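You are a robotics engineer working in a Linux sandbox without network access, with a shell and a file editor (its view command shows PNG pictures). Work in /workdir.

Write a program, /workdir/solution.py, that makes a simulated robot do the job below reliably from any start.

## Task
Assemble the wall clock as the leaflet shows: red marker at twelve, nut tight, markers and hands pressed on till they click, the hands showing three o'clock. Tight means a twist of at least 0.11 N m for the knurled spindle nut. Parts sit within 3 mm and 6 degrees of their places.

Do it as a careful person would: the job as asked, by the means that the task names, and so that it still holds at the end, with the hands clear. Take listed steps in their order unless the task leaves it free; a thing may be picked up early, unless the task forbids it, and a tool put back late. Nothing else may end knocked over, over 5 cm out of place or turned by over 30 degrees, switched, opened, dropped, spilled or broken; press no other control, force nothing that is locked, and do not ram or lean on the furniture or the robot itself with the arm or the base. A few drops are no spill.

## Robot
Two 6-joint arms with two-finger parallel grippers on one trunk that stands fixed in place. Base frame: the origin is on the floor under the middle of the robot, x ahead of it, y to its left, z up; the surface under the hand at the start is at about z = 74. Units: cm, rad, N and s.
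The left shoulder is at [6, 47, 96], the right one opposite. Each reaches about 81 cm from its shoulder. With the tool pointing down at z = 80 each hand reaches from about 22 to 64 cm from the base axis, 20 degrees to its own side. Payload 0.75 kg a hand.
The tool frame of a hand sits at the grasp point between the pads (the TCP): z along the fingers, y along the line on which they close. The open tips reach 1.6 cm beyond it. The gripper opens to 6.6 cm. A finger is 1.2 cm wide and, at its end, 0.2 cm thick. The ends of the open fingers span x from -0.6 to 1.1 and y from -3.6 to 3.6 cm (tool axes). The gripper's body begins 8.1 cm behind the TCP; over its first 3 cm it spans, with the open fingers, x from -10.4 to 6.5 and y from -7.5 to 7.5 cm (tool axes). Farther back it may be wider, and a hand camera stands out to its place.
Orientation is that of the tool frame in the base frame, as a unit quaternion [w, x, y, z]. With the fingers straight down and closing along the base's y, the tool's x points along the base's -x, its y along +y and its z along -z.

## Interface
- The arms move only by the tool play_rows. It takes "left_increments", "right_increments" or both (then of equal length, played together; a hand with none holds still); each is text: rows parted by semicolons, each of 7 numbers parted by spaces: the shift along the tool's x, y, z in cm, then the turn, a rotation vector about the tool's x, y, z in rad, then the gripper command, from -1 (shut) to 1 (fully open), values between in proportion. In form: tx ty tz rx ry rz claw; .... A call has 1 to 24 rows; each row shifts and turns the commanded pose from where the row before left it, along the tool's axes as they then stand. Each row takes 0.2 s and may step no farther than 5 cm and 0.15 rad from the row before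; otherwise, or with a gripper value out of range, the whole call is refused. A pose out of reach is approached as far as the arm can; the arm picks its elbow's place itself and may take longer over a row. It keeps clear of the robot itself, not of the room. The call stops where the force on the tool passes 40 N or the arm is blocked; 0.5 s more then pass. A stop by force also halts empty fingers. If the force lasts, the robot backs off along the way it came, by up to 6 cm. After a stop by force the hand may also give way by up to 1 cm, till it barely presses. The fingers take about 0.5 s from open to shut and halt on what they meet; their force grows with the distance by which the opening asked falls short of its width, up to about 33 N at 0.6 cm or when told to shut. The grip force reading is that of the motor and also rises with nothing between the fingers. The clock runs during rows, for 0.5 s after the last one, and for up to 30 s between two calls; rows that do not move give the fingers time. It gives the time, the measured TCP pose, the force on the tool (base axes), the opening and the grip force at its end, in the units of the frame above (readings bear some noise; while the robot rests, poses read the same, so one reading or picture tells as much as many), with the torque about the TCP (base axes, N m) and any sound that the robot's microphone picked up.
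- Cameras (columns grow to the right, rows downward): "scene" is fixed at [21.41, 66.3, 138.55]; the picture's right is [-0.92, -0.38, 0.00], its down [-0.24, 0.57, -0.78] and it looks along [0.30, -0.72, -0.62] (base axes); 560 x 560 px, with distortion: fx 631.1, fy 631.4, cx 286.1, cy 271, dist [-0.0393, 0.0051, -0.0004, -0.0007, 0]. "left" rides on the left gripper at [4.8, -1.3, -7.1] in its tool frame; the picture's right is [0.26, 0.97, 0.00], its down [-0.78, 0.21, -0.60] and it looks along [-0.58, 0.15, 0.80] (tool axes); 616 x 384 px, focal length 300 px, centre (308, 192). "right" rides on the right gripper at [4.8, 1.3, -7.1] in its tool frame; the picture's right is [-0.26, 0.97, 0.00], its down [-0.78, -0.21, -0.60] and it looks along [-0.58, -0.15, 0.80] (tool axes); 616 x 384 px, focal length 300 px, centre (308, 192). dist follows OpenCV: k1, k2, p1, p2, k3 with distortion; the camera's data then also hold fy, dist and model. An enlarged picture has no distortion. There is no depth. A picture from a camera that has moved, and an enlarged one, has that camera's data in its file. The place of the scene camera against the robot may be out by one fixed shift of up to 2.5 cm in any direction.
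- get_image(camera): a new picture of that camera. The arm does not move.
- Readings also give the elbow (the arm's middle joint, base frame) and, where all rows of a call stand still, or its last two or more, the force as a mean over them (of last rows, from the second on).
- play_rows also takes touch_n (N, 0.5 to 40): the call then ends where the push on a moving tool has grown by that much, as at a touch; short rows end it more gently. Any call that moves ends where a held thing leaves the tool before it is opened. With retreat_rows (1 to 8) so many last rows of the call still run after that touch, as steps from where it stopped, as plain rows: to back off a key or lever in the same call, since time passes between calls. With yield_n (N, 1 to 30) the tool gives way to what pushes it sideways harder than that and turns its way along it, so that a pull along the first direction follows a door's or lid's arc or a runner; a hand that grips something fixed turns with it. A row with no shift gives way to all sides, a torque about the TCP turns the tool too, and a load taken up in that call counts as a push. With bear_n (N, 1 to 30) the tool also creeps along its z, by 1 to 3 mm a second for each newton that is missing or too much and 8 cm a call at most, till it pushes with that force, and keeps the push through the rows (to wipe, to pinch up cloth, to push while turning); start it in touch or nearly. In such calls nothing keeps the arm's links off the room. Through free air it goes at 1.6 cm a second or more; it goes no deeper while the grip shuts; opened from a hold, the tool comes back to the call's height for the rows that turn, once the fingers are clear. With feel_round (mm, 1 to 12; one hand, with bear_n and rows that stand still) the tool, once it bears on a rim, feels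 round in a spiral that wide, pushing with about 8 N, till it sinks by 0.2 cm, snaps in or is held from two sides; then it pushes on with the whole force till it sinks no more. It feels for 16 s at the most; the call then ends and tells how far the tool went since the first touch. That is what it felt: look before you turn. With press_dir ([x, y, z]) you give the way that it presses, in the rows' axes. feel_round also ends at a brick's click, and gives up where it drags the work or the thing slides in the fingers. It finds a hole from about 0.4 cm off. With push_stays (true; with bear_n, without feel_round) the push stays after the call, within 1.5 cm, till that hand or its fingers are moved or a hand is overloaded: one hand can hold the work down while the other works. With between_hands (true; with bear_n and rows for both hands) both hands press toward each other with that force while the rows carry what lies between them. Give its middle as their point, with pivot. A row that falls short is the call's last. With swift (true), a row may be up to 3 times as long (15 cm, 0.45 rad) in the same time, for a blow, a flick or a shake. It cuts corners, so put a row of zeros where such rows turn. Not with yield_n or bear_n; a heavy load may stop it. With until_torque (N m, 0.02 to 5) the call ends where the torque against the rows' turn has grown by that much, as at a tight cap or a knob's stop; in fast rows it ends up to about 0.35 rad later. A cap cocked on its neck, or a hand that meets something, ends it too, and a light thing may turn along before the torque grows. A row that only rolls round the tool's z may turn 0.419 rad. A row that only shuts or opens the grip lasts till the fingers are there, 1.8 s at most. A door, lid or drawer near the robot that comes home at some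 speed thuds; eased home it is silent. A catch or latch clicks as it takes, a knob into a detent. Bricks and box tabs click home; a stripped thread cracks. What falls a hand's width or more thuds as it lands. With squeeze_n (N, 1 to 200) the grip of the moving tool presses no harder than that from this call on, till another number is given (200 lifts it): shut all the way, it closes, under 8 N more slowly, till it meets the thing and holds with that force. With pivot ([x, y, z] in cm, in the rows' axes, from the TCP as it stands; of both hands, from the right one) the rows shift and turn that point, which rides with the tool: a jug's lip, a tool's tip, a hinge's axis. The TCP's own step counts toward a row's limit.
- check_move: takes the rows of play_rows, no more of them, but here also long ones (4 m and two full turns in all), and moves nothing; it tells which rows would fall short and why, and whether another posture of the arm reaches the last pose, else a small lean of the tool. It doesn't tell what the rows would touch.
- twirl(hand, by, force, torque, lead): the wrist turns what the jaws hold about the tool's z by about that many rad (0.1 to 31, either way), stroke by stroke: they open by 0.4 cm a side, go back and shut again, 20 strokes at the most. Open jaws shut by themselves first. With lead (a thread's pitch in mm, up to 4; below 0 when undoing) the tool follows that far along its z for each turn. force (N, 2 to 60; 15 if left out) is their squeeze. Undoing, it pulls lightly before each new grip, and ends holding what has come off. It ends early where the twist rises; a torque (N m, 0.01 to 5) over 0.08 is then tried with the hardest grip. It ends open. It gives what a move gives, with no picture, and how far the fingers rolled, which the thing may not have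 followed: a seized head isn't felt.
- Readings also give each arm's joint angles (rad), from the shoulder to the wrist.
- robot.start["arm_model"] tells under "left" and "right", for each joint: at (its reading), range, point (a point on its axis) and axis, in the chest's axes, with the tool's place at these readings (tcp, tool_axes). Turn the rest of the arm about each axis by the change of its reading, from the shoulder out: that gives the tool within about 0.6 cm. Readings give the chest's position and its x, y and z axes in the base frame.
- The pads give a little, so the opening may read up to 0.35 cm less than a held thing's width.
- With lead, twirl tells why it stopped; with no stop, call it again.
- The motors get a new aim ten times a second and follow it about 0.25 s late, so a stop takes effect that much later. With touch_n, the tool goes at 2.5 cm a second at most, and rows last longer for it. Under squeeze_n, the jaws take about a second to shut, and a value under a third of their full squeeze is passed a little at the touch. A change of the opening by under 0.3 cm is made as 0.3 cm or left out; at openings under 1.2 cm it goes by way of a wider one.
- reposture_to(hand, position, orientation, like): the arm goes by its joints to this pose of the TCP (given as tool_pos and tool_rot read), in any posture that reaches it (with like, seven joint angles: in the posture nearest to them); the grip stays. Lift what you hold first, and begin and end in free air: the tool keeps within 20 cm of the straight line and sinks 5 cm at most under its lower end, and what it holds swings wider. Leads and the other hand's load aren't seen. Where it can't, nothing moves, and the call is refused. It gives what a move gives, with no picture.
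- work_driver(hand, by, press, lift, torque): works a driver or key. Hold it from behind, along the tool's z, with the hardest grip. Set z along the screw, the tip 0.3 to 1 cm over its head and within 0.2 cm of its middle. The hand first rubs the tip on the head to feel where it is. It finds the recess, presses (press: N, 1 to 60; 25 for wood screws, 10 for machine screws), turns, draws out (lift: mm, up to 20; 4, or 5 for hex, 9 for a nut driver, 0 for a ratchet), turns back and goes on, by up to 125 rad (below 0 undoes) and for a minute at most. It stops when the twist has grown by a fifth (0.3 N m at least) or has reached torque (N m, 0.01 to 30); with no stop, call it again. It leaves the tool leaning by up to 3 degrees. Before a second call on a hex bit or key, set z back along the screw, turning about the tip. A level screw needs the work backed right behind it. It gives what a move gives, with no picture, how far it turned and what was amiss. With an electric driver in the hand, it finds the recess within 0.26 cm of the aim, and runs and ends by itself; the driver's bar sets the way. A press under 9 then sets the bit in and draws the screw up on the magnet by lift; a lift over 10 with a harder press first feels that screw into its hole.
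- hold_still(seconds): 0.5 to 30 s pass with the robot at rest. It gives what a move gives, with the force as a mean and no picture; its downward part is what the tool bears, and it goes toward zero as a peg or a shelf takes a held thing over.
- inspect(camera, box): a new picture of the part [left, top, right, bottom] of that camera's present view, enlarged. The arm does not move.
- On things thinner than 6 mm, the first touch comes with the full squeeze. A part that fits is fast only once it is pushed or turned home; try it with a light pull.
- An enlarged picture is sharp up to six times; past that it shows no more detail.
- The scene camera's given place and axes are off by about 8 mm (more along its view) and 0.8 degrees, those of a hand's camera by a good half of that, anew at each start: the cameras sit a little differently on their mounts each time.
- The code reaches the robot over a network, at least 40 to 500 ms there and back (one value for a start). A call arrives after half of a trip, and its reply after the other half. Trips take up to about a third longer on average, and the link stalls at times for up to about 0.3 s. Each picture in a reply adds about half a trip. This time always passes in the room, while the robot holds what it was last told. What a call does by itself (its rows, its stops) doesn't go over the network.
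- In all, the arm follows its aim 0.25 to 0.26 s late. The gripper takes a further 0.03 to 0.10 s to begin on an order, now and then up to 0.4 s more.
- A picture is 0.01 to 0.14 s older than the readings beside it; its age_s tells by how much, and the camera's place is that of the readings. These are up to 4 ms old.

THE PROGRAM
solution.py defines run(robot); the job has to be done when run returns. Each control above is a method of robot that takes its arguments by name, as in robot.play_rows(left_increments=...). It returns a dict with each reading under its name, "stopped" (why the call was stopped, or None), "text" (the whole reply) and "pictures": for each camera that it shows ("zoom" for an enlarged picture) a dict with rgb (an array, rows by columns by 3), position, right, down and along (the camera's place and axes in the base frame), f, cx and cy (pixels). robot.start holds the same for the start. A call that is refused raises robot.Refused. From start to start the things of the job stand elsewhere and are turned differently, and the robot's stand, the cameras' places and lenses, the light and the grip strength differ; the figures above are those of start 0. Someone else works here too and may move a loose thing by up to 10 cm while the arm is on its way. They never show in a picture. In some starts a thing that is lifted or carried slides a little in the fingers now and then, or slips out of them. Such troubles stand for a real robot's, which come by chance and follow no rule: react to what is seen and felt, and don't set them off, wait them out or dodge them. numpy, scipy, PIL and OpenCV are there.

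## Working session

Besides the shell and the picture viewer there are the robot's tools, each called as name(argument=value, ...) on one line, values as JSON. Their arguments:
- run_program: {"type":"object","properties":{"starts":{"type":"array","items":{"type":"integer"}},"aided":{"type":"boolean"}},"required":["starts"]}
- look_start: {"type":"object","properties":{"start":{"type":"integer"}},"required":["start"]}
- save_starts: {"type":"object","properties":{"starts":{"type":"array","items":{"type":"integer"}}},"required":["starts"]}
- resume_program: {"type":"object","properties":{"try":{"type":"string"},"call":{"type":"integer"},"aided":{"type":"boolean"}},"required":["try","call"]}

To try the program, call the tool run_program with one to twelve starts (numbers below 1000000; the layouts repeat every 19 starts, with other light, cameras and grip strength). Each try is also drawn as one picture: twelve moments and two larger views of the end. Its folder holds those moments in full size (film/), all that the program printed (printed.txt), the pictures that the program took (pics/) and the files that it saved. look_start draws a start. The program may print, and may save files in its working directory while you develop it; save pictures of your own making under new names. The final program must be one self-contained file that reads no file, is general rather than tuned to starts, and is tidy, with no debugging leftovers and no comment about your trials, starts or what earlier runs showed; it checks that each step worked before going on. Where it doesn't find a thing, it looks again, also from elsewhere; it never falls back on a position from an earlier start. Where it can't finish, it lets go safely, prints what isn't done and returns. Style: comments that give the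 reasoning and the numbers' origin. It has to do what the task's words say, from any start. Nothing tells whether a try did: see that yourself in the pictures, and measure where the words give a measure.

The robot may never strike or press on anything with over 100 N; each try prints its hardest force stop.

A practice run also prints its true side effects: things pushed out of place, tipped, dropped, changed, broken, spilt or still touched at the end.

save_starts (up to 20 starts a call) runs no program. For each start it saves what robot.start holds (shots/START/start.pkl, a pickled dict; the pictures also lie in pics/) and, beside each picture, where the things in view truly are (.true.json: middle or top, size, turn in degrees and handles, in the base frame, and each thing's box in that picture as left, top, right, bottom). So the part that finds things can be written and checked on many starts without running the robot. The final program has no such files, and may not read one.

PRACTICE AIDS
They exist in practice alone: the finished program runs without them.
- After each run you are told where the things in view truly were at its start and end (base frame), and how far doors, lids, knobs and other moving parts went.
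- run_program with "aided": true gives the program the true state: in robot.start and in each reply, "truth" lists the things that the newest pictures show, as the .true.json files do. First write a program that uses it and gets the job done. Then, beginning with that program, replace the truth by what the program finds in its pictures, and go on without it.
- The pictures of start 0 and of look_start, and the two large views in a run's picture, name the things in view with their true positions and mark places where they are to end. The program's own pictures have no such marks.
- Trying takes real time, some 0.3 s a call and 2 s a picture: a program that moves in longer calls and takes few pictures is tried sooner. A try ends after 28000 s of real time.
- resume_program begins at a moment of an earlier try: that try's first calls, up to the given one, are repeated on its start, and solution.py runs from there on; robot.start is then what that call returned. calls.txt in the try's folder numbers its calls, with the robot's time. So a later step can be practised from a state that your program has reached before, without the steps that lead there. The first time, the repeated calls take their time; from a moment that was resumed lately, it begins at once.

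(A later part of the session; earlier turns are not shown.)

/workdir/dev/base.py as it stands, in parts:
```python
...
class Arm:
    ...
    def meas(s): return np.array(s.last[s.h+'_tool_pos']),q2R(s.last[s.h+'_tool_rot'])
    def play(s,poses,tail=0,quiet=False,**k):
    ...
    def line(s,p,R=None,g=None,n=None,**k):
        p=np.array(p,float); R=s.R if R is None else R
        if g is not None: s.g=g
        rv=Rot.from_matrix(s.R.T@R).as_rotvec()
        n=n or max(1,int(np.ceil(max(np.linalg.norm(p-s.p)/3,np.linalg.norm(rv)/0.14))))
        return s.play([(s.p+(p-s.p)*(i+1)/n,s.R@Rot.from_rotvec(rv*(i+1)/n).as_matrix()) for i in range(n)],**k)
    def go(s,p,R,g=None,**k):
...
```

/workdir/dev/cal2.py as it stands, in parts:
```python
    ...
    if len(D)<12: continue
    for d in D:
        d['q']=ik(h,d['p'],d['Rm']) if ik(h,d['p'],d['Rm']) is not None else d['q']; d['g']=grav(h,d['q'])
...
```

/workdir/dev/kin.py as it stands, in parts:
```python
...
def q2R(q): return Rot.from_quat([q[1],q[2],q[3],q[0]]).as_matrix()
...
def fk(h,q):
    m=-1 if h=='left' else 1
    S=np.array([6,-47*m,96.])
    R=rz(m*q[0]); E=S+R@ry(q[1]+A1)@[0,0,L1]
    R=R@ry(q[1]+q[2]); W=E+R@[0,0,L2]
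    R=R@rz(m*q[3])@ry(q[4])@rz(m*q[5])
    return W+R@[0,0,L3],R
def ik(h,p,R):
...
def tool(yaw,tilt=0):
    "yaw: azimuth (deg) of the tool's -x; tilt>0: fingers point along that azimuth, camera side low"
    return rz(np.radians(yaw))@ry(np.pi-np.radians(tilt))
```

run_program(starts=[2], aided=true)

```text
start 2: the program ran to its end; ended at 152 s after 177 calls; force stops 0; side effects: none; picture: runs/007_start2/film.png
truly, at the start (base frame, cm): terrazzo clock dial middle [48.9, -5.5, 78.0], turned -88.0 degrees; centre rosette middle [61.0, 10.9, 76.3], turned -88.0 degrees; round hour marker middle [38.8, 8.3, 75.7], turned 24.0 degrees; round hour marker middle [40.5, 29.2, 75.7], turned -36.0 degrees; yellow square hour marker middle [51.6, 26.9, 75.8], turned 10.0 degrees; round hour marker middle [50.4, 13.1, 76.6], turned -88.0 degrees; round hour marker middle [54.0, 18.7, 75.7], turned 85.0 degrees; green square hour marker middle [51.6, -20.7, 75.8], turned -172.0 degrees; round hour marker middle [45.2, -20.9, 75.7], turned 92.0 degrees; round hour marker middle [41.0, -28.4, 75.7], turned 92.0 degrees; blue square hour marker middle [40.1, 17.2, 75.8], turned -20.0 degrees; round hour marker middle [58.5, -31.0, 75.7], turned 33.0 degrees; round hour marker middle [51.7, -34.3, 76.6], turned -88.0 degrees; red square hour marker middle [46.2, -34.4, 76.6], turned -88.0 degrees; knurled spindle nut middle [60.8, 19.4, 76.4], turned -88.0 degrees; short hour hand middle [62.7, -19.3, 76.3], turned -53.0 degrees
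truly, at the end (base frame, cm): terrazzo clock dial middle [48.9, -5.5, 78.0], turned -88.0 degrees; centre rosette middle [61.0, 10.9, 76.3], turned -88.0 degrees; round hour marker middle [38.8, 8.3, 75.7], turned 24.0 degrees; round hour marker middle [40.5, 29.2, 75.7], turned -36.0 degrees; yellow square hour marker middle [51.6, 26.9, 75.8], turned 10.0 degrees; round hour marker middle [50.4, 13.1, 76.6], turned -88.0 degrees; round hour marker middle [54.0, 18.7, 75.7], turned 85.0 degrees; green square hour marker middle [51.6, -20.7, 75.8], turned -172.0 degrees; round hour marker middle [45.2, -20.9, 75.7], turned 92.0 degrees; round hour marker middle [41.0, -28.4, 75.7], turned 92.0 degrees; blue square hour marker middle [40.1, 17.2, 75.8], turned -20.0 degrees; round hour marker middle [58.5, -31.0, 75.7], turned 33.0 degrees; round hour marker middle [51.7, -34.3, 76.6], turned -88.0 degrees; red square hour marker middle [46.2, -34.4, 76.6], turned -88.0 degrees; knurled spindle nut middle [60.8, 19.4, 76.4], turned -88.0 degrees; short hour hand middle [62.7, -19.3, 76.3], turned -53.0 degrees
[ 0.72  0.58  1.34 -0.01  1.05  0.06]
right hand would fall short: row 2 (row 2: the arm is stretched; short by 20.6 cm and 0.0 rad; no clear posture reaches the last pose from here)
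time: 152.0
left_tool_pos: [34.57, 7.56, 96.82]
left_tool_rot: [-0.005, 0.0, 1.0, 0.004]
left_force: [0.0, 0.1, -0.7]
left_mean force: [0.08, 0.08, 0.14]
left_wrist_torque: [-0.02, 0.0, -0.01]
left_gripper_width: 6.6
left_grip_force: 0.2
left_joint angles: [0.942, 0.48, 0.0, 1.194, 0.003, 1.482, 0.941]
left_elbow: [17.2, 31.51, 119.91]
right_tool_pos: [45.93, -11.97, 87.69]
right_tool_rot: [0.078, -0.321, 0.943, 0.029]
right_force: [1.5, 2.4, 0.6]
right_mean force: [2.17, 2.2, 0.54]
right_wrist_torque: [-0.08, 0.02, -0.03]
right_gripper_width: 6.6
right_grip_force: 0.0
right_joint angles: [0.723, 0.59, 0.0, 1.33, -0.007, 1.058, 0.068]
right_elbow: [22.19, -32.7, 117.58]
chest position: [0.01, 0.0, 95.98]
chest axes: [[1.0, 0.0, 0.0], [0.0, 1.0, 0.0], [0.0, 0.0, 1.0]]
```

```bash
cd /workdir; D=$(ls -d runs/*_start2 | tail -1); head -5 $D/printed.txt; python3 - $D <<'E'
import sys; sys.path.insert(0,'dev')
from base import *
o=pickle.load(open(sys.argv[1]+'/stair.pkl','rb'))
q0=o[0][-1]
for j in range(6):
    S=[e for e in o if e[0]==j]
    print(j,'cmd ',np.array([(e[1]-q0)[j]*1000 for e in S]).round().astype(int))
    for k in range(6):
        if k==j or j==0: print(' ',k,'me',np.array([(e[2]-q0)[k]*1000 for e in S]).round().astype(int))
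    if j==0: print((np.array([e[3]-fk('right',e[1])[0] for e in S]).T*100).round().astype(int))
E
```

```text
[ 0.72  0.58  1.34 -0.01  1.05  0.06]
right hand would fall short: row 2 (row 2: the arm is stretched; short by 20.6 cm and 0.0 rad; no clear posture reaches the last pose from here)
time: 152.0
left_tool_pos: [34.57, 7.56, 96.82]
left_tool_rot: [-0.005, 0.0, 1.0, 0.004]
0 cmd  [ 1  2  3  4  5  6  7  8  9 10 11 12 13 14 14 13 12 11 10  9  8  7  6  5  4  3  2  1  0]
  0 me [ 1  1  1  1  3  3  3  3  3  3  5  5  8 10 10 10 10 10 10 10  8  8  8  8  8  5  5  1  1]
  1 me [-5 -5 -5 -5 -5 -3 -3 -3 -3 -3 -3 -3 -3 -1 -1 -1 -1 -1 -1 -1 -1 -1  0  0  0  0  0  0  0]
  2 me [ 4  4  1  1 -1 -1 -1 -1 -1 -1 -3 -3 -3 -3 -4 -4 -4 -4 -4 -4 -4 -4 -4 -4 -4 -4 -6 -6 -6]
  3 me [2 2 0 0 0 5 5 5 5 5 5 5 2 2 2 2 2 2 5 5 5 0 0 0 0 0 0 2 2]
  4 me [2 2 2 2 2 2 2 2 2 2 2 2 2 2 2 2 2 2 2 2 2 2 2 2 2 2 4 4 4]
  5 me [ 2  2  2  2  4 -5 -5 -5 -5 -5 -5 -5 -3 -3 -3 -3 -5 -5 -5 -5 -8 -1 -1 -1 -1 -1 -1 -1 -1]
[[-13  -8   1   5   5   6  10  13  15  16  18  18  17  15  15  12   8   5  -2  -5  -5  -1  -5  -7 -11  -4  -7   1  -2]
 [ -9 -11  -9 -12 -13  -8 -12 -15 -17 -16 -17 -17 -14 -12 -11  -6  -1   3  11  15  14   9  13  16  18  16  19  11  15]
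 [ 18  19  27  27  27  25  24  23  23  26  26  26  24  25  25  25  25  25  25  24  23  22  21  20  19  21  21  18  17]]
1 cmd  [ 2  4  6  8 10 12 14 16 18 20 22 24 26 28 28 26 24 22 20 18 16 14 12 10  8  6  4  2  0]
  1 me [ 0  0  0  2  2  2 11 13 13 13 13 14 18 18 18 18 18 18 18 20 20 20 20 20 20 20 20 20 20]
2 cmd  [ 2  4  6  8 10 12 14 16 18 20 22 24 26 28 28 26 24 22 20 18 16 14 12 10  8  6  4  2  0]
  2 me [-6 -6 -6 -3 -3  1  6  8  8 10 15 18 20 20 20 20 20 20 20 17 17 17 13 10  8  8  6  3 -3]
3 cmd  [ 2  4  6  8 10 12 14 16 18 20 22 24 26 28 28 26 24 22 20 18 16 14 12 10  8  6  4  2  0]
  3 me [ 7 10 10 10 10 17 17 17 17 17 17 26 26 26 26 26 26 26 26 21 21 21 21 14 14 14  7  7  7]
4 cmd  [ 2  4  6  8 10 12 14 16 18 20 22 24 26 28 28 26 24 22 20 18 16 14 12 10  8  6  4  2  0]
  4 me [ 4  4  4  4  4 13 13 13 13 23 23 25 25 25 25 25 25 25 25 20 20 20 14 14 14 11  9  9  6]
5 cmd  [ 4  8 12 16 20 24 28 32 36 40 44 48 52 56 56 52 48 44 40 36 32 28 24 20 16 12  8  4  0]
  5 me [ 2  8  8 13 13 18 23 29 34 34 39 44 49 49 49 49 49 49 41 41 30 30 25 25 16 13  8  6  6]
```

```bash
cd /workdir; D=$(ls -d runs/*_start2 | tail -1); python3 - $D <<'E'
import sys; sys.path.insert(0,'dev')
from base import *
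np.set_printoptions(linewidth=250)
o=pickle.load(open(sys.argv[1]+'/stair.pkl','rb'))
L=pickle.load(open(sys.argv[1]+'/log.pkl','rb'))[1:]
q0=o[0][-1]
for j in range(6):
    I=[i for i,e in enumerate(o) if e[0]==j]
    Q=np.array([ik('right',np.array(L[i]['r']['right_tool_pos']),q2R(L[i]['r']['right_tool_rot']))-q0 for i in I])*1000
    print(j,'cmd ',np.array([(o[i][1]-q0)[j]*1000 for i in I]).round().astype(int))
    print('  meas',Q[:,j].round().astype(int))
    if j in (1,4):
        P=np.array([o[i][3] for i in I]); print(((P-P[0]).T*100).round().astype(int))
        print((np.array([o[i][2]-q0 for i in I]).T*1000).round().astype(int))
E
```

```text
0 cmd  [ 1  2  3  4  5  6  7  8  9 10 11 12 13 14 14 13 12 11 10  9  8  7  6  5  4  3  2  1  0]
  meas [ 1  1  1  1  2  2  2  3  3  4  5  6  9 10 10 10 10 10 10 10  9  9  9  8  8  6  6  2  2]
1 cmd  [ 2  4  6  8 10 12 14 16 18 20 22 24 26 28 28 26 24 22 20 18 16 14 12 10  8  6  4  2  0]
  meas [-1  0  0  0  1  0  9  9  9 10 11 12 14 15 15 15 15 16 17 17 17 17 18 17 18 18 17 17 17]
[[   0    1   -5   -5   -5    2  -15  -14  -11  -11   -8   -5   -7   -7   -7   -9  -10  -13  -13  -17  -11  -11  -12  -14  -14  -15  -12  -13  -17]
 [   0    2   -7   -7   -7   -3  -16  -16  -14  -14  -13  -13  -17  -17  -18  -17  -17  -20  -21  -25  -18  -19  -19  -19  -20  -21  -18  -19  -22]
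 [   0   -2   -5   -6  -10  -10  -64  -65  -65  -67  -67  -78  -88  -91  -93  -97  -99 -100 -101 -101 -100 -100 -100 -100  -99  -97  -97  -96  -95]]
[[ 1  1  1  1  1  1  1  1  1  1  1  1  1  1  1  1  1  1  1  1  1  1  1  1  1  1  1  1  1]
 [ 0  0  0  2  2  2 11 13 13 13 13 14 18 18 18 18 18 18 18 20 20 20 20 20 20 20 20 20 20]
 [-6 -6 -4 -6 -6 -4 -4 -4 -4 -4 -4 -4 -4 -4 -4 -3 -3 -3 -4 -4 -4 -4 -4 -4 -6 -6 -6 -6 -6]
 [ 2  2  2  2  2  2  2  2  2  2  2  0  0  0  0  0  0  0  0  0  0  0  0  0  2  2  2  2  2]
 [ 2  0  4  6  4 -1  6  6  6  4  2  0  0 -1 -1 -1 -1  0  4  7  4  2  4  6  6  7  6  6  9]
 [-1 -1 -1 -1 -1 -1 -1 -1 -1 -1 -1 -1 -1 -1 -1 -1 -1 -1 -1 -1 -1 -1 -1 -1 -1 -1 -1 -1 -1]]
2 cmd  [ 2  4  6  8 10 12 14 16 18 20 22 24 26 28 28 26 24 22 20 18 16 14 12 10  8  6  4  2  0]
  meas [-4 -3 -2 -1  0  3 10 11 10 10 20 20 22 22 22 22 21 23 22 19 19 18 16 13 11 12 11  5 -2]
3 cmd  [ 2  4  6  8 10 12 14 16 18 20 22 24 26 28 28 26 24 22 20 18 16 14 12 10  8  6  4  2  0]
  meas [ 5 10  9  9  9 17 17 17 17 19 19 25 24 24 24 27 27 26 26 21 21 21 21 14 14 14  7  8  8]
4 cmd  [ 2  4  6  8 10 12 14 16 18 20 22 24 26 28 28 26 24 22 20 18 16 14 12 10  8  6  4  2  0]
  meas [ 2  2  3  2  1 11 11 11 11 20 21 21 21 20 20 20 24 24 24 20 21 21 15 15 10 10 10  8  3]
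[[  0   3   3   2   0 -16 -16 -16 -17 -29 -29 -29 -30 -31 -31 -32 -32 -33 -33 -26 -25 -25 -17 -17 -17 -10 -10  -9  -4]
 [  0  -5  -6  -7  -8 -17 -16 -17 -17 -34 -35 -35 -34 -35 -35 -35 -36 -36 -36 -29 -28 -28 -20 -20 -20 -12 -11 -11  -5]
 [  0   1   1   0  -1  -3  -2  -2  -2  -9  -8  -7  -8  -8  -8  -9  -9  -9  -8  -5  -3  -3   0   0   0   3   3   4   6]]
[[ 0  0  0  0  0  0  0  0  0  0  0  0  0  0  0  0  0  0  0  0  0  0  0  0  0  0  0  0  0]
 [13 13 13 13 13 13 13 13 11 11 11 11 11 11 11 11 11 11 11 11 11 11 11 11 11 11 11 11 11]
 [-6 -6 -6 -6 -4 -4 -4 -4 -4 -4 -4 -4 -4 -4 -4 -4 -3 -3 -4 -4 -4 -4 -4 -4 -4 -4 -4 -4 -4]
 [ 7  2  2  2  2  3  5  5  5  2  2  0  0  0  0  0  0  0  0  0  0  0  0  0  0  0  0  0  0]
 [ 4  4  4  4  4 13 13 13 13 23 23 25 25 25 25 25 25 25 25 20 20 20 14 14 14 11  9  9  6]
 [ 1  1  1  1  1  1  1  1  1  1  1  2  2  2  2  2  2  2  2  2  2  2  2  2  2  2  2  2  2]]
5 cmd  [ 4  8 12 16 20 24 28 32 36 40 44 48 52 56 56 52 48 44 40 36 32 28 24 20 16 12  8  4  0]
  meas [ 2  8  8 15 15 19 24 29 33 33 41 47 50 50 50 50 50 50 42 41 29 29 28 28 15 16  9  5  5]
```

```bash
cd /workdir
cat > solution.py <<'E'
import sys; sys.path.insert(0,'/workdir/dev')
from base import *
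def run(robot):
    L=Arm(robot,'left');R=Arm(robot,'right')
    A=R; h='right'
    L.go([30,30,100],tool(-20),quiet=True)
    f=open('res.txt','w')
    def err(p): return (A.meas()[0]-p)*10
    for p,Rt in (([46,-12,86],tool(38,5)),([55,-8,86],tool(38,28)),([52,-10,86],tool(0,49)),([42,-14,86],tool(90,49)),([34,-18,86],tool(170,-41))):
        p=np.array(p,float); q=ik(h,p,Rt); print('target',p,q,file=f)
        def fmt(E): return ' | '.join('%.1f %.1f %.1f'%tuple(e) for e in E)
        A.go(p+[0,0,5],Rt,quiet=True); A.line(p,n=4,quiet=True); E=[err(p)]
        for i in range(9):
            A.line(A.p-0.07*E[-1],quiet=True); E.append(err(p))
        A.line(A.p-[0,0,1.2],n=4,quiet=True); E.append(err(p-[0,0,1.2]))
        print(' int ',fmt(E),file=f)
        for name,back,n in (('rep4',[0.012,-0.06,0.03,0.04,-0.04,0.04],4),('rep8',[0.012,-0.06,0.03,0.04,-0.04,0.04],8),('up',None,5)):
            E=[]; off=np.zeros(3)
            for i in range(5):
                qc=ik(h,p+off,Rt)
                if back is None:
                    P=[(p+off+[0,0,z],Rt) for z in [1.5,3,3,3]+list(np.linspace(3,0,n+1)[1:])]
                else:
                    P=[fk(h,qc+np.array(back)*z) for z in [.5,1,1,1]+list(np.linspace(1,0,n+1)[1:])]
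                A.play(P,quiet=True); E.append(err(p)); off-=E[-1]/10
            A.line(A.p-[0,0,1.2],n=4,quiet=True); E.append(err(p-[0,0,1.2]))
            print(' '+name,fmt(E),file=f)
        A.line(p+[0,0,5],quiet=True)
    f.close()
E
```

```text
(no output)
```

run_program(starts=[5], aided=true)

```text
start 5: the program ran to its end; ended at 302 s after 156 calls; force stops 0; side effects: none; picture: runs/008_start5/film.png
truly, at the start (base frame, cm): terrazzo clock dial middle [49.9, -8.4, 78.0], turned -90.0 degrees; centre rosette middle [62.4, 7.6, 76.3], turned -90.0 degrees; round hour marker middle [46.4, 10.1, 76.6], turned -90.0 degrees; round hour marker middle [44.8, 26.2, 75.7], turned -5.0 degrees; yellow square hour marker middle [55.1, 29.5, 75.8], turned 28.0 degrees; round hour marker middle [51.9, 10.1, 76.6], turned -90.0 degrees; round hour marker middle [60.4, 21.5, 75.7], turned 107.0 degrees; green square hour marker middle [51.9, -26.9, 76.6], turned -90.0 degrees; round hour marker middle [42.7, -23.9, 75.7], turned -154.0 degrees; round hour marker middle [46.4, -32.1, 76.6], turned -90.0 degrees; blue square hour marker middle [46.4, 15.3, 76.6], turned -90.0 degrees; round hour marker middle [55.6, -33.3, 75.7], turned -34.0 degrees; round hour marker middle [51.9, -37.3, 76.6], turned -90.0 degrees; red square hour marker middle [39.0, -35.3, 75.8], turned 13.0 degrees; knurled spindle nut middle [62.4, 16.1, 76.4], turned -90.0 degrees; short hour hand middle [63.3, -22.6, 76.3], turned -55.0 degrees
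truly, at the end (base frame, cm): terrazzo clock dial middle [49.9, -8.4, 78.0], turned -90.0 degrees; centre rosette middle [62.4, 7.6, 76.3], turned -90.0 degrees; round hour marker middle [46.4, 10.1, 76.6], turned -90.0 degrees; round hour marker middle [44.8, 26.2, 75.7], turned -5.0 degrees; yellow square hour marker middle [55.1, 29.5, 75.8], turned 28.0 degrees; round hour marker middle [51.9, 10.1, 76.6], turned -90.0 degrees; round hour marker middle [60.4, 21.5, 75.7], turned 107.0 degrees; green square hour marker middle [51.9, -26.9, 76.6], turned -90.0 degrees; round hour marker middle [42.7, -23.9, 75.7], turned -154.0 degrees; round hour marker middle [46.4, -32.1, 76.6], turned -90.0 degrees; blue square hour marker middle [46.4, 15.3, 76.6], turned -90.0 degrees; round hour marker middle [55.6, -33.3, 75.7], turned -34.0 degrees; round hour marker middle [51.9, -37.3, 76.6], turned -90.0 degrees; red square hour marker middle [39.0, -35.3, 75.8], turned 13.0 degrees; knurled spindle nut middle [62.4, 16.1, 76.4], turned -90.0 degrees; short hour hand middle [63.3, -22.6, 76.3], turned -55.0 degrees
```

```bash
cd /workdir; D=$(ls -d runs/* | tail -1); cat $D/res.txt
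```

```text
target [ 46. -12.  86.] [ 0.72  0.66  1.25 -0.01  1.14  0.06]
 int  2.2 0.1 8.3 | 1.4 -0.5 1.7 | 0.8 -0.2 0.2 | -0.5 0.6 -1.3 | -0.7 0.8 -1.7 | -0.9 0.5 -2.1 | -1.0 0.4 -2.3 | -1.3 -0.4 -2.4 | -1.6 -1.2 -1.7 | -1.1 -0.9 -0.7 | 1.9 1.3 8.5
 rep4 -1.4 0.4 2.7 | 0.1 -0.4 0.6 | -0.1 0.0 -0.5 | -0.3 0.2 0.9 | 0.3 -0.4 -0.3 | 2.2 1.2 3.9
 rep8 -1.8 -0.4 2.6 | -0.5 0.5 0.2 | 0.6 0.0 0.2 | 0.0 0.0 -0.3 | 0.2 -0.1 -0.8 | 2.3 1.1 3.5
 up 1.6 0.3 2.1 | -0.1 -0.1 0.3 | -0.8 -0.5 -0.5 | 0.5 0.8 2.2 | 0.4 0.9 0.7 | 0.1 0.8 1.0
target [55. -8. 86.] [ 0.67  0.76  1.15 -0.01  0.74  0.01]
 int  -0.1 0.6 6.3 | 0.4 0.3 0.3 | -0.3 -0.2 -1.7 | -0.1 -0.6 -2.1 | -0.4 -0.7 -2.4 | -0.8 -1.3 -2.7 | 0.3 -0.7 -0.2 | 0.4 -0.7 0.0 | 0.5 -0.7 0.1 | 0.3 -0.3 0.3 | 1.7 1.7 6.9
 rep4 -1.7 -0.5 1.6 | -0.3 -0.6 0.1 | 0.5 0.0 -0.7 | -0.1 0.5 -0.2 | 0.1 0.1 -0.2 | 2.3 0.3 3.9
 rep8 -1.3 -1.2 1.8 | 0.1 0.2 0.2 | -0.2 -0.6 -0.9 | 0.4 0.7 0.1 | -0.9 -0.4 0.5 | 1.0 -0.3 2.9
 up 0.2 -1.7 -0.7 | 2.4 -0.2 4.4 | 0.1 0.1 0.1 | -0.3 0.1 -0.2 | 0.0 0.4 0.6 | 0.4 0.9 2.5
target [ 52. -10.  86.] [ 0.87  0.67  1.49 -1.13  0.7   1.68]
 int  2.5 -1.2 6.6 | 1.2 -0.8 1.9 | 0.0 -0.1 0.6 | 0.1 -0.3 -0.4 | 0.0 -0.4 -1.2 | -0.1 -0.4 -1.4 | -0.4 -0.4 -1.7 | -0.5 -0.4 -1.9 | -1.2 -0.3 -2.6 | -1.4 -0.2 -2.7 | -0.9 -0.3 1.2
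 rep4 -1.6 -0.7 1.7 | -0.2 -0.1 0.1 | 0.0 -0.3 -0.7 | -0.4 0.2 0.1 | 0.1 0.0 1.0 | 1.8 -1.0 2.5
 rep8 -1.8 -2.2 2.0 | 0.1 0.3 -0.1 | 0.0 0.2 0.6 | 0.2 -0.2 -0.6 | 0.2 0.5 0.1 | 1.2 -0.4 1.7
 up 1.3 -0.6 7.3 | 1.0 -1.0 0.3 | -0.1 0.0 0.3 | -0.4 0.1 0.0 | -0.4 0.1 0.2 | -0.3 0.4 -0.6
target [ 42. -14.  86.] [ 0.46  0.46  1.88  1.24  0.8  -2.04]
 int  1.5 0.6 8.2 | 1.1 0.2 2.3 | 0.3 -0.3 0.3 | 0.1 -0.4 0.0 | 0.4 -0.4 -0.2 | 0.0 -0.5 -0.6 | -0.1 -0.5 -0.9 | -0.5 -0.2 -1.2 | -0.6 -0.3 -1.5 | -1.0 -0.5 -1.7 | -0.9 0.1 0.7
 rep4 -1.4 -1.6 2.6 | 0.2 0.8 0.7 | -0.9 -0.7 -0.5 | 0.1 0.3 0.4 | 0.1 -0.1 0.0 | 0.2 0.4 1.0
 rep8 -1.8 -1.3 2.8 | 0.3 0.0 0.6 | -0.4 0.9 -0.4 | 0.1 -0.5 0.3 | 0.1 0.2 -0.4 | 0.4 0.7 1.3
 up 0.5 0.7 7.3 | 0.9 0.2 0.4 | 0.4 -0.1 0.3 | -0.3 -0.5 0.1 | -0.7 -0.7 0.1 | 0.6 0.0 -0.4
target [ 34. -18.  86.] [ 1.12  0.29  2.1  -1.02  0.83 -1.09]
 int  2.7 0.2 7.6 | 1.5 0.0 1.9 | -0.1 -0.3 0.8 | 0.1 -0.3 0.1 | 0.1 -0.3 -0.2 | -0.5 -0.2 -0.6 | -0.7 -0.2 -1.1 | -0.6 -0.1 -1.2 | -0.8 -0.2 -1.5 | -1.1 -0.3 -1.7 | 0.2 1.0 2.4
 rep4 -1.1 -2.5 3.3 | -0.2 0.5 -0.2 | 0.4 0.5 1.0 | -0.6 0.1 -0.8 | 0.0 -0.1 0.3 | 2.7 1.3 2.7
 rep8 -0.7 -1.2 2.8 | -0.7 -0.6 0.9 | -0.1 0.6 -0.1 | 0.2 -0.4 0.4 | -1.1 -0.2 0.1 | 0.7 0.9 2.3
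 up 0.8 1.9 8.3 | 0.0 -0.3 0.0 | 0.2 -0.1 0.2 | 0.2 -0.4 0.3 | 0.4 0.4 0.0 | 0.6 0.8 -0.2
```

```bash
cd /workdir
cat > dev/tips.py <<'E'
import sys; sys.path.insert(0,'/workdir/dev')
from base import *
from scipy.optimize import least_squares
L=pickle.load(open('/workdir/dev/tips2.pkl','rb'))
S=[e for e in L if e['kind']=='pic' and e['tag']=='tip']
print({k:v for k,v in S[0]['c'].items() if k!='rgb'})
out=[]
for k in (0,1,2,4,5,6):
    e=S[k]; c=e['c']; g=cv2.GaussianBlur(c['rgb'].mean(2).astype('f4'),(0,0),0.7)
    big=cv2.resize(g,None,fx=4,fy=4,interpolation=cv2.INTER_CUBIC)
    m=(big<(78 if k<4 else 80)).astype('u1')
    cs,_=cv2.findContours(m,cv2.RETR_EXTERNAL,cv2.CHAIN_APPROX_NONE)
    print(k,e['r'][e['h']+'_gripper_width'])
    for cn in sorted(cs,key=lambda a:-len(a))[:2]:
        ap=cv2.approxPolyDP(cn,7,True)[:,0]/4-0.375; print('  ',ap[(ap[:,1]<383)].round(1).tolist()[:14])
F=[e for e in L if e['kind']=='pic' and e['tag']=='tipfull']
cv2.imwrite('/workdir/pics/m.png',np.vstack([np.hstack([(255*(F[k]['c']['rgb'][...,::-1]/255)**0.6).astype('u1') for k in r]) for r in ((0,1,2),(4,5,6))]))
E
python3 dev/tips.py
```

```text
{'position': array([23.33, 28.55, 98.85]), 'right': array([-0.26,  0.97,  0.  ]), 'down': array([0.78, 0.21, 0.59]), 'along': array([ 0.57,  0.15, -0.81]), 'f': 616.0, 'cx': 324.4, 'cy': 271.1, 'age_s': 0.031}
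0 6.6
   [[-0.1, 114.6], [-0.4, 363.4], [57.6, 257.9], [61.1, 261.1], [60.4, 257.4], [63.9, 256.9], [80.4, 262.1], [100.4, 262.6], [156.6, 274.1], [175.9, 378.9], [164.1, 375.4], [157.4, 353.4], [156.9, 330.1], [159.9, 319.9]]
   [[515.9, 204.6], [491.9, 253.1], [609.1, 375.6], [615.4, 381.4], [615.4, 257.4], [526.6, 207.4]]
1 4.0
   [[194.6, 127.4], [156.9, 122.6], [158.9, 124.1], [157.6, 130.1], [-0.4, 160.6], [141.9, 294.1], [153.6, 271.9], [156.1, 260.4], [187.9, 183.9]]
   [[442.1, 187.4], [421.4, 236.1], [615.4, 290.1], [451.6, 189.4]]
2 1.6
   [[272.6, 146.1], [264.9, 143.6], [-0.4, 223.1], [-0.4, 271.6], [7.6, 273.6], [-0.4, 273.1], [225.6, 300.1], [227.6, 303.9], [229.6, 297.1], [226.4, 300.1], [225.4, 298.1], [232.1, 289.9], [228.1, 288.9], [232.4, 276.4]]
   [[370.9, 170.6], [353.9, 221.1], [615.4, 332.4], [379.9, 172.1]]
4 6.6
   [[579.1, 299.4], [574.9, 299.6], [574.1, 297.4], [525.6, 304.1], [523.4, 307.1], [510.6, 305.9], [499.9, 309.6], [458.9, 313.9], [459.4, 309.1], [457.6, 312.1], [450.6, 310.4], [454.9, 302.6], [450.1, 284.1], [454.9, 282.4]]
   [[293.1, 211.4], [259.1, 215.4], [110.1, 248.1], [106.6, 246.6], [93.6, 225.1], [87.9, 226.1], [-0.1, 275.9], [123.1, 276.6], [110.9, 253.6], [111.1, 249.9], [154.9, 243.1]]
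5 4.0
   [[615.4, 177.9], [533.4, 157.4], [534.9, 154.9], [566.9, 148.9], [573.1, 145.4], [522.4, 155.6], [454.9, 139.4], [444.6, 141.9], [452.4, 202.1], [491.1, 303.9], [480.6, 307.1], [471.4, 306.6], [470.9, 302.6], [462.9, 304.1]]
   [[331.6, 198.4], [256.1, 211.9], [186.6, 228.6], [174.4, 206.4], [169.1, 206.9], [102.6, 246.6], [67.4, 251.9], [57.1, 256.6], [52.4, 264.6], [80.6, 258.6], [78.6, 262.1], [-0.4, 311.9], [199.6, 260.1], [188.1, 232.9]]
6 1.6
   [[615.4, 134.9], [420.6, 177.6], [368.4, 159.4], [359.1, 162.1], [363.9, 190.6], [261.6, 211.1], [250.1, 188.1], [241.6, 190.1], [187.9, 227.1], [142.9, 235.9], [129.4, 235.9], [125.1, 239.9], [94.4, 243.6], [87.9, 247.9]]
   [[349.9, 380.6], [346.4, 375.1], [337.6, 374.1], [335.9, 371.1], [311.9, 374.9]]
```

View /workdir/pics/m.png

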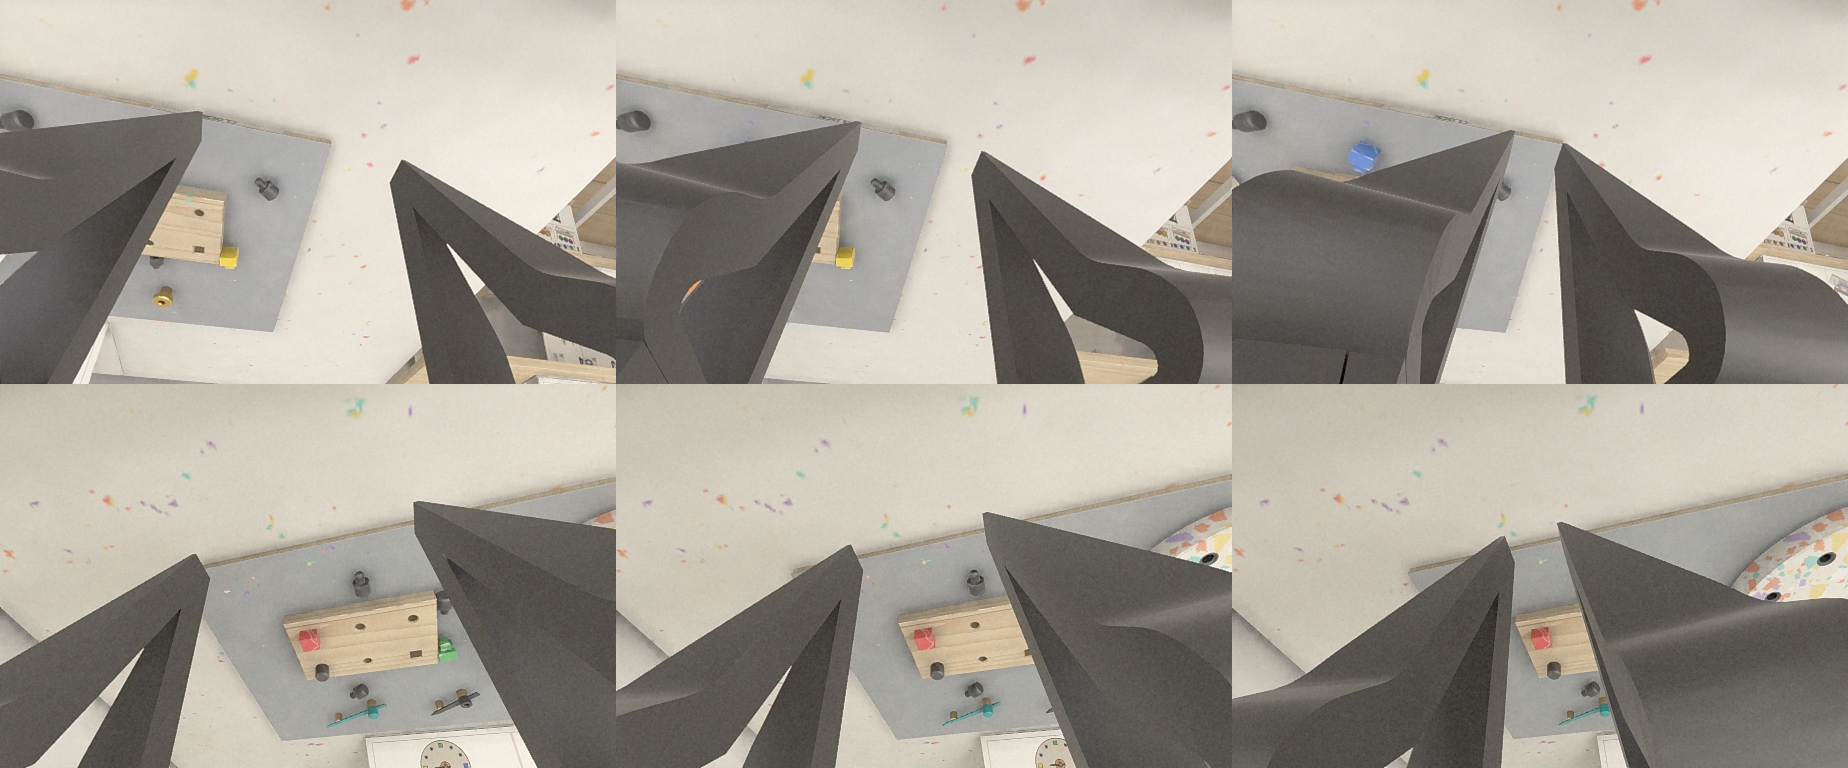

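```bash
cd /workdir; python3 - <<'E'
import sys; sys.path.insert(0,'dev')
from base import *
np.set_printoptions(precision=3)
for s in (0,13):
  L=pickle.load(open(f'runs/005_start{s}/log.pkl','rb'))
  for h in ('left','right'):
    T=[];A=[]
    for e in L:
        if e['kind']=='pic' and e['h']==h:
            c=e['c']; Rm=q2R(e['r'][h+'_tool_rot']); C=np.c_[c['right'],c['down'],c['along']]
            T.append(Rm.T@(c['position']-e['r'][h+'_tool_pos'])); A.append(Rm.T@C)
    M=Rot.from_matrix(A).mean()
    print(s,h,np.mean(T,0),np.std(T,0),np.degrees((Rot.from_matrix(A)*M.inv()).as_rotvec().std(0)),M.as_euler('ZXZ',degrees=True))
E
```

```text
0 left [ 4.789 -1.218 -7.083] [0.06  0.077 0.037] [0.126 0.118 0.116] [-104.967   36.67  -179.964]
0 right [ 4.823  1.255 -6.974] [0.067 0.042 0.044] [0.075 0.119 0.16 ] [-75.293  36.653 179.996]
13 left [ 4.773 -1.244 -7.091] [0.059 0.085 0.068] [0.126 0.131 0.146] [-104.88    36.673  179.981]
13 right [ 4.833  1.27  -6.947] [0.08  0.051 0.102] [0.138 0.132 0.128] [ -75.213   36.647 -179.965]
```

```bash
cd /workdir; sed -e "s#^    for d in D:\$#    Rc=Rot.from_matrix([d['Rm'].T@d['R'] for d in D]).mean().as_matrix(); tc=np.mean([d['Rm'].T@(d['t']-d['p']) for d in D],0)\n    for d in D:\n        d['Rm']=d['R']@Rc.T; d['p']=d['t']-d['Rm']@tc#" -e "s#for use in (.*#for use in ([1,0,0,0,1],[1,1,1,1,1]):#" dev/cal2.py > dev/cal3.py; python3 dev/cal3.py | grep -v "^     "; python3 - <<'E'
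import sys; sys.path.insert(0,'dev')
from base import *
np.set_printoptions(precision=3)
L=pickle.load(open('dev/tips2.pkl','rb'))
for e in L[:26]:
    if e['kind']=='pic':
        h=e['h'];c=e['c']; print(h,c['position'],np.array(c['along'])*10,e['r'][h+'_tool_pos'],e['r'][h+'_tool_rot'],c['age_s'])
E
```

```text
0 right 30 [1, 0, 0, 0, 1] rot deg [0.09 0.08 0.05] pos [0.04 0.03 0.04]
0 right 30 [1, 1, 1, 1, 1] rot deg [0.09 0.08 0.04] pos [0.04 0.03 0.04]
10 left 15 [1, 0, 0, 0, 1] rot deg [0.12 0.11 0.13] pos [0.03 0.07 0.08]
10 left 15 [1, 1, 1, 1, 1] rot deg [0.1  0.08 0.11] pos [0.04 0.06 0.07]
10 right 25 [1, 0, 0, 0, 1] rot deg [0.07 0.09 0.05] pos [0.05 0.03 0.02]
10 right 25 [1, 1, 1, 1, 1] rot deg [0.08 0.09 0.05] pos [0.05 0.03 0.02]
13 left 28 [1, 0, 0, 0, 1] rot deg [0.09 0.09 0.03] pos [0.03 0.05 0.05]
13 left 28 [1, 1, 1, 1, 1] rot deg [0.09 0.08 0.03] pos [0.02 0.04 0.04]
13 right 25 [1, 0, 0, 0, 1] rot deg [0.09 0.05 0.05] pos [0.03 0.05 0.05]
13 right 25 [1, 1, 1, 1, 1] rot deg [0.08 0.05 0.05] pos [0.03 0.05 0.04]
left [23.34 28.55 98.85] [ 5.684  1.549 -8.08 ] [27.96, 29.83, 91.74] [-0.005, -0.002, 1.0, 0.001] 0.045
left [23.33 28.55 98.85] [ 5.684  1.549 -8.08 ] [27.96, 29.83, 91.74] [-0.005, -0.002, 1.0, 0.001] 0.031
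left [23.31 28.56 98.85] [ 5.68   1.536 -8.085] [27.93, 29.84, 91.73] [-0.005, -0.002, 1.0, 0.001] 0.053
left [23.31 28.56 98.85] [ 5.681  1.536 -8.085] [27.93, 29.84, 91.73] [-0.005, -0.002, 1.0, 0.001] 0.035
left [23.33 28.62 98.88] [ 5.677  1.517 -8.092] [27.96, 29.87, 91.74] [-0.006, -0.001, 1.0, 0.0] 0.03
left [23.33 28.62 98.88] [ 5.677  1.517 -8.092] [27.96, 29.87, 91.74] [-0.006, -0.001, 1.0, 0.0] 0.032
left [23.31 28.63 98.89] [ 5.672  1.503 -8.098] [27.93, 29.87, 91.74] [-0.006, -0.001, 1.0, -0.001] 0.033
left [23.31 28.63 98.89] [ 5.672  1.503 -8.098] [27.93, 29.87, 91.74] [-0.006, -0.001, 1.0, -0.001] 0.042
right [ 23.35 -28.58  98.64] [ 5.673 -1.561 -8.086] [28.05, -29.88, 91.62] [-0.006, -0.002, 1.0, -0.002] 0.024
right [ 23.35 -28.59  98.64] [ 5.673 -1.561 -8.086] [28.05, -29.88, 91.62] [-0.006, -0.002, 1.0, -0.002] 0.033
right [ 23.38 -28.64  98.68] [ 5.71 -1.51 -8.07] [28.1, -29.89, 91.67] [-0.004, -0.002, 1.0, 0.001] 0.051
right [ 23.37 -28.64  98.68] [ 5.71 -1.51 -8.07] [28.1, -29.89, 91.67] [-0.004, -0.002, 1.0, 0.001] 0.047
right [ 23.36 -28.68  98.64] [ 5.722 -1.531 -8.057] [28.11, -29.94, 91.69] [-0.003, -0.002, 1.0, 0.0] 0.042
right [ 23.36 -28.68  98.64] [ 5.722 -1.531 -8.057] [28.11, -29.94, 91.69] [-0.003, -0.002, 1.0, 0.0] 0.041
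right [ 23.32 -28.68  98.67] [ 5.708 -1.508 -8.071] [28.07, -29.92, 91.69] [-0.004, -0.003, 1.0, 0.001] 0.039
```

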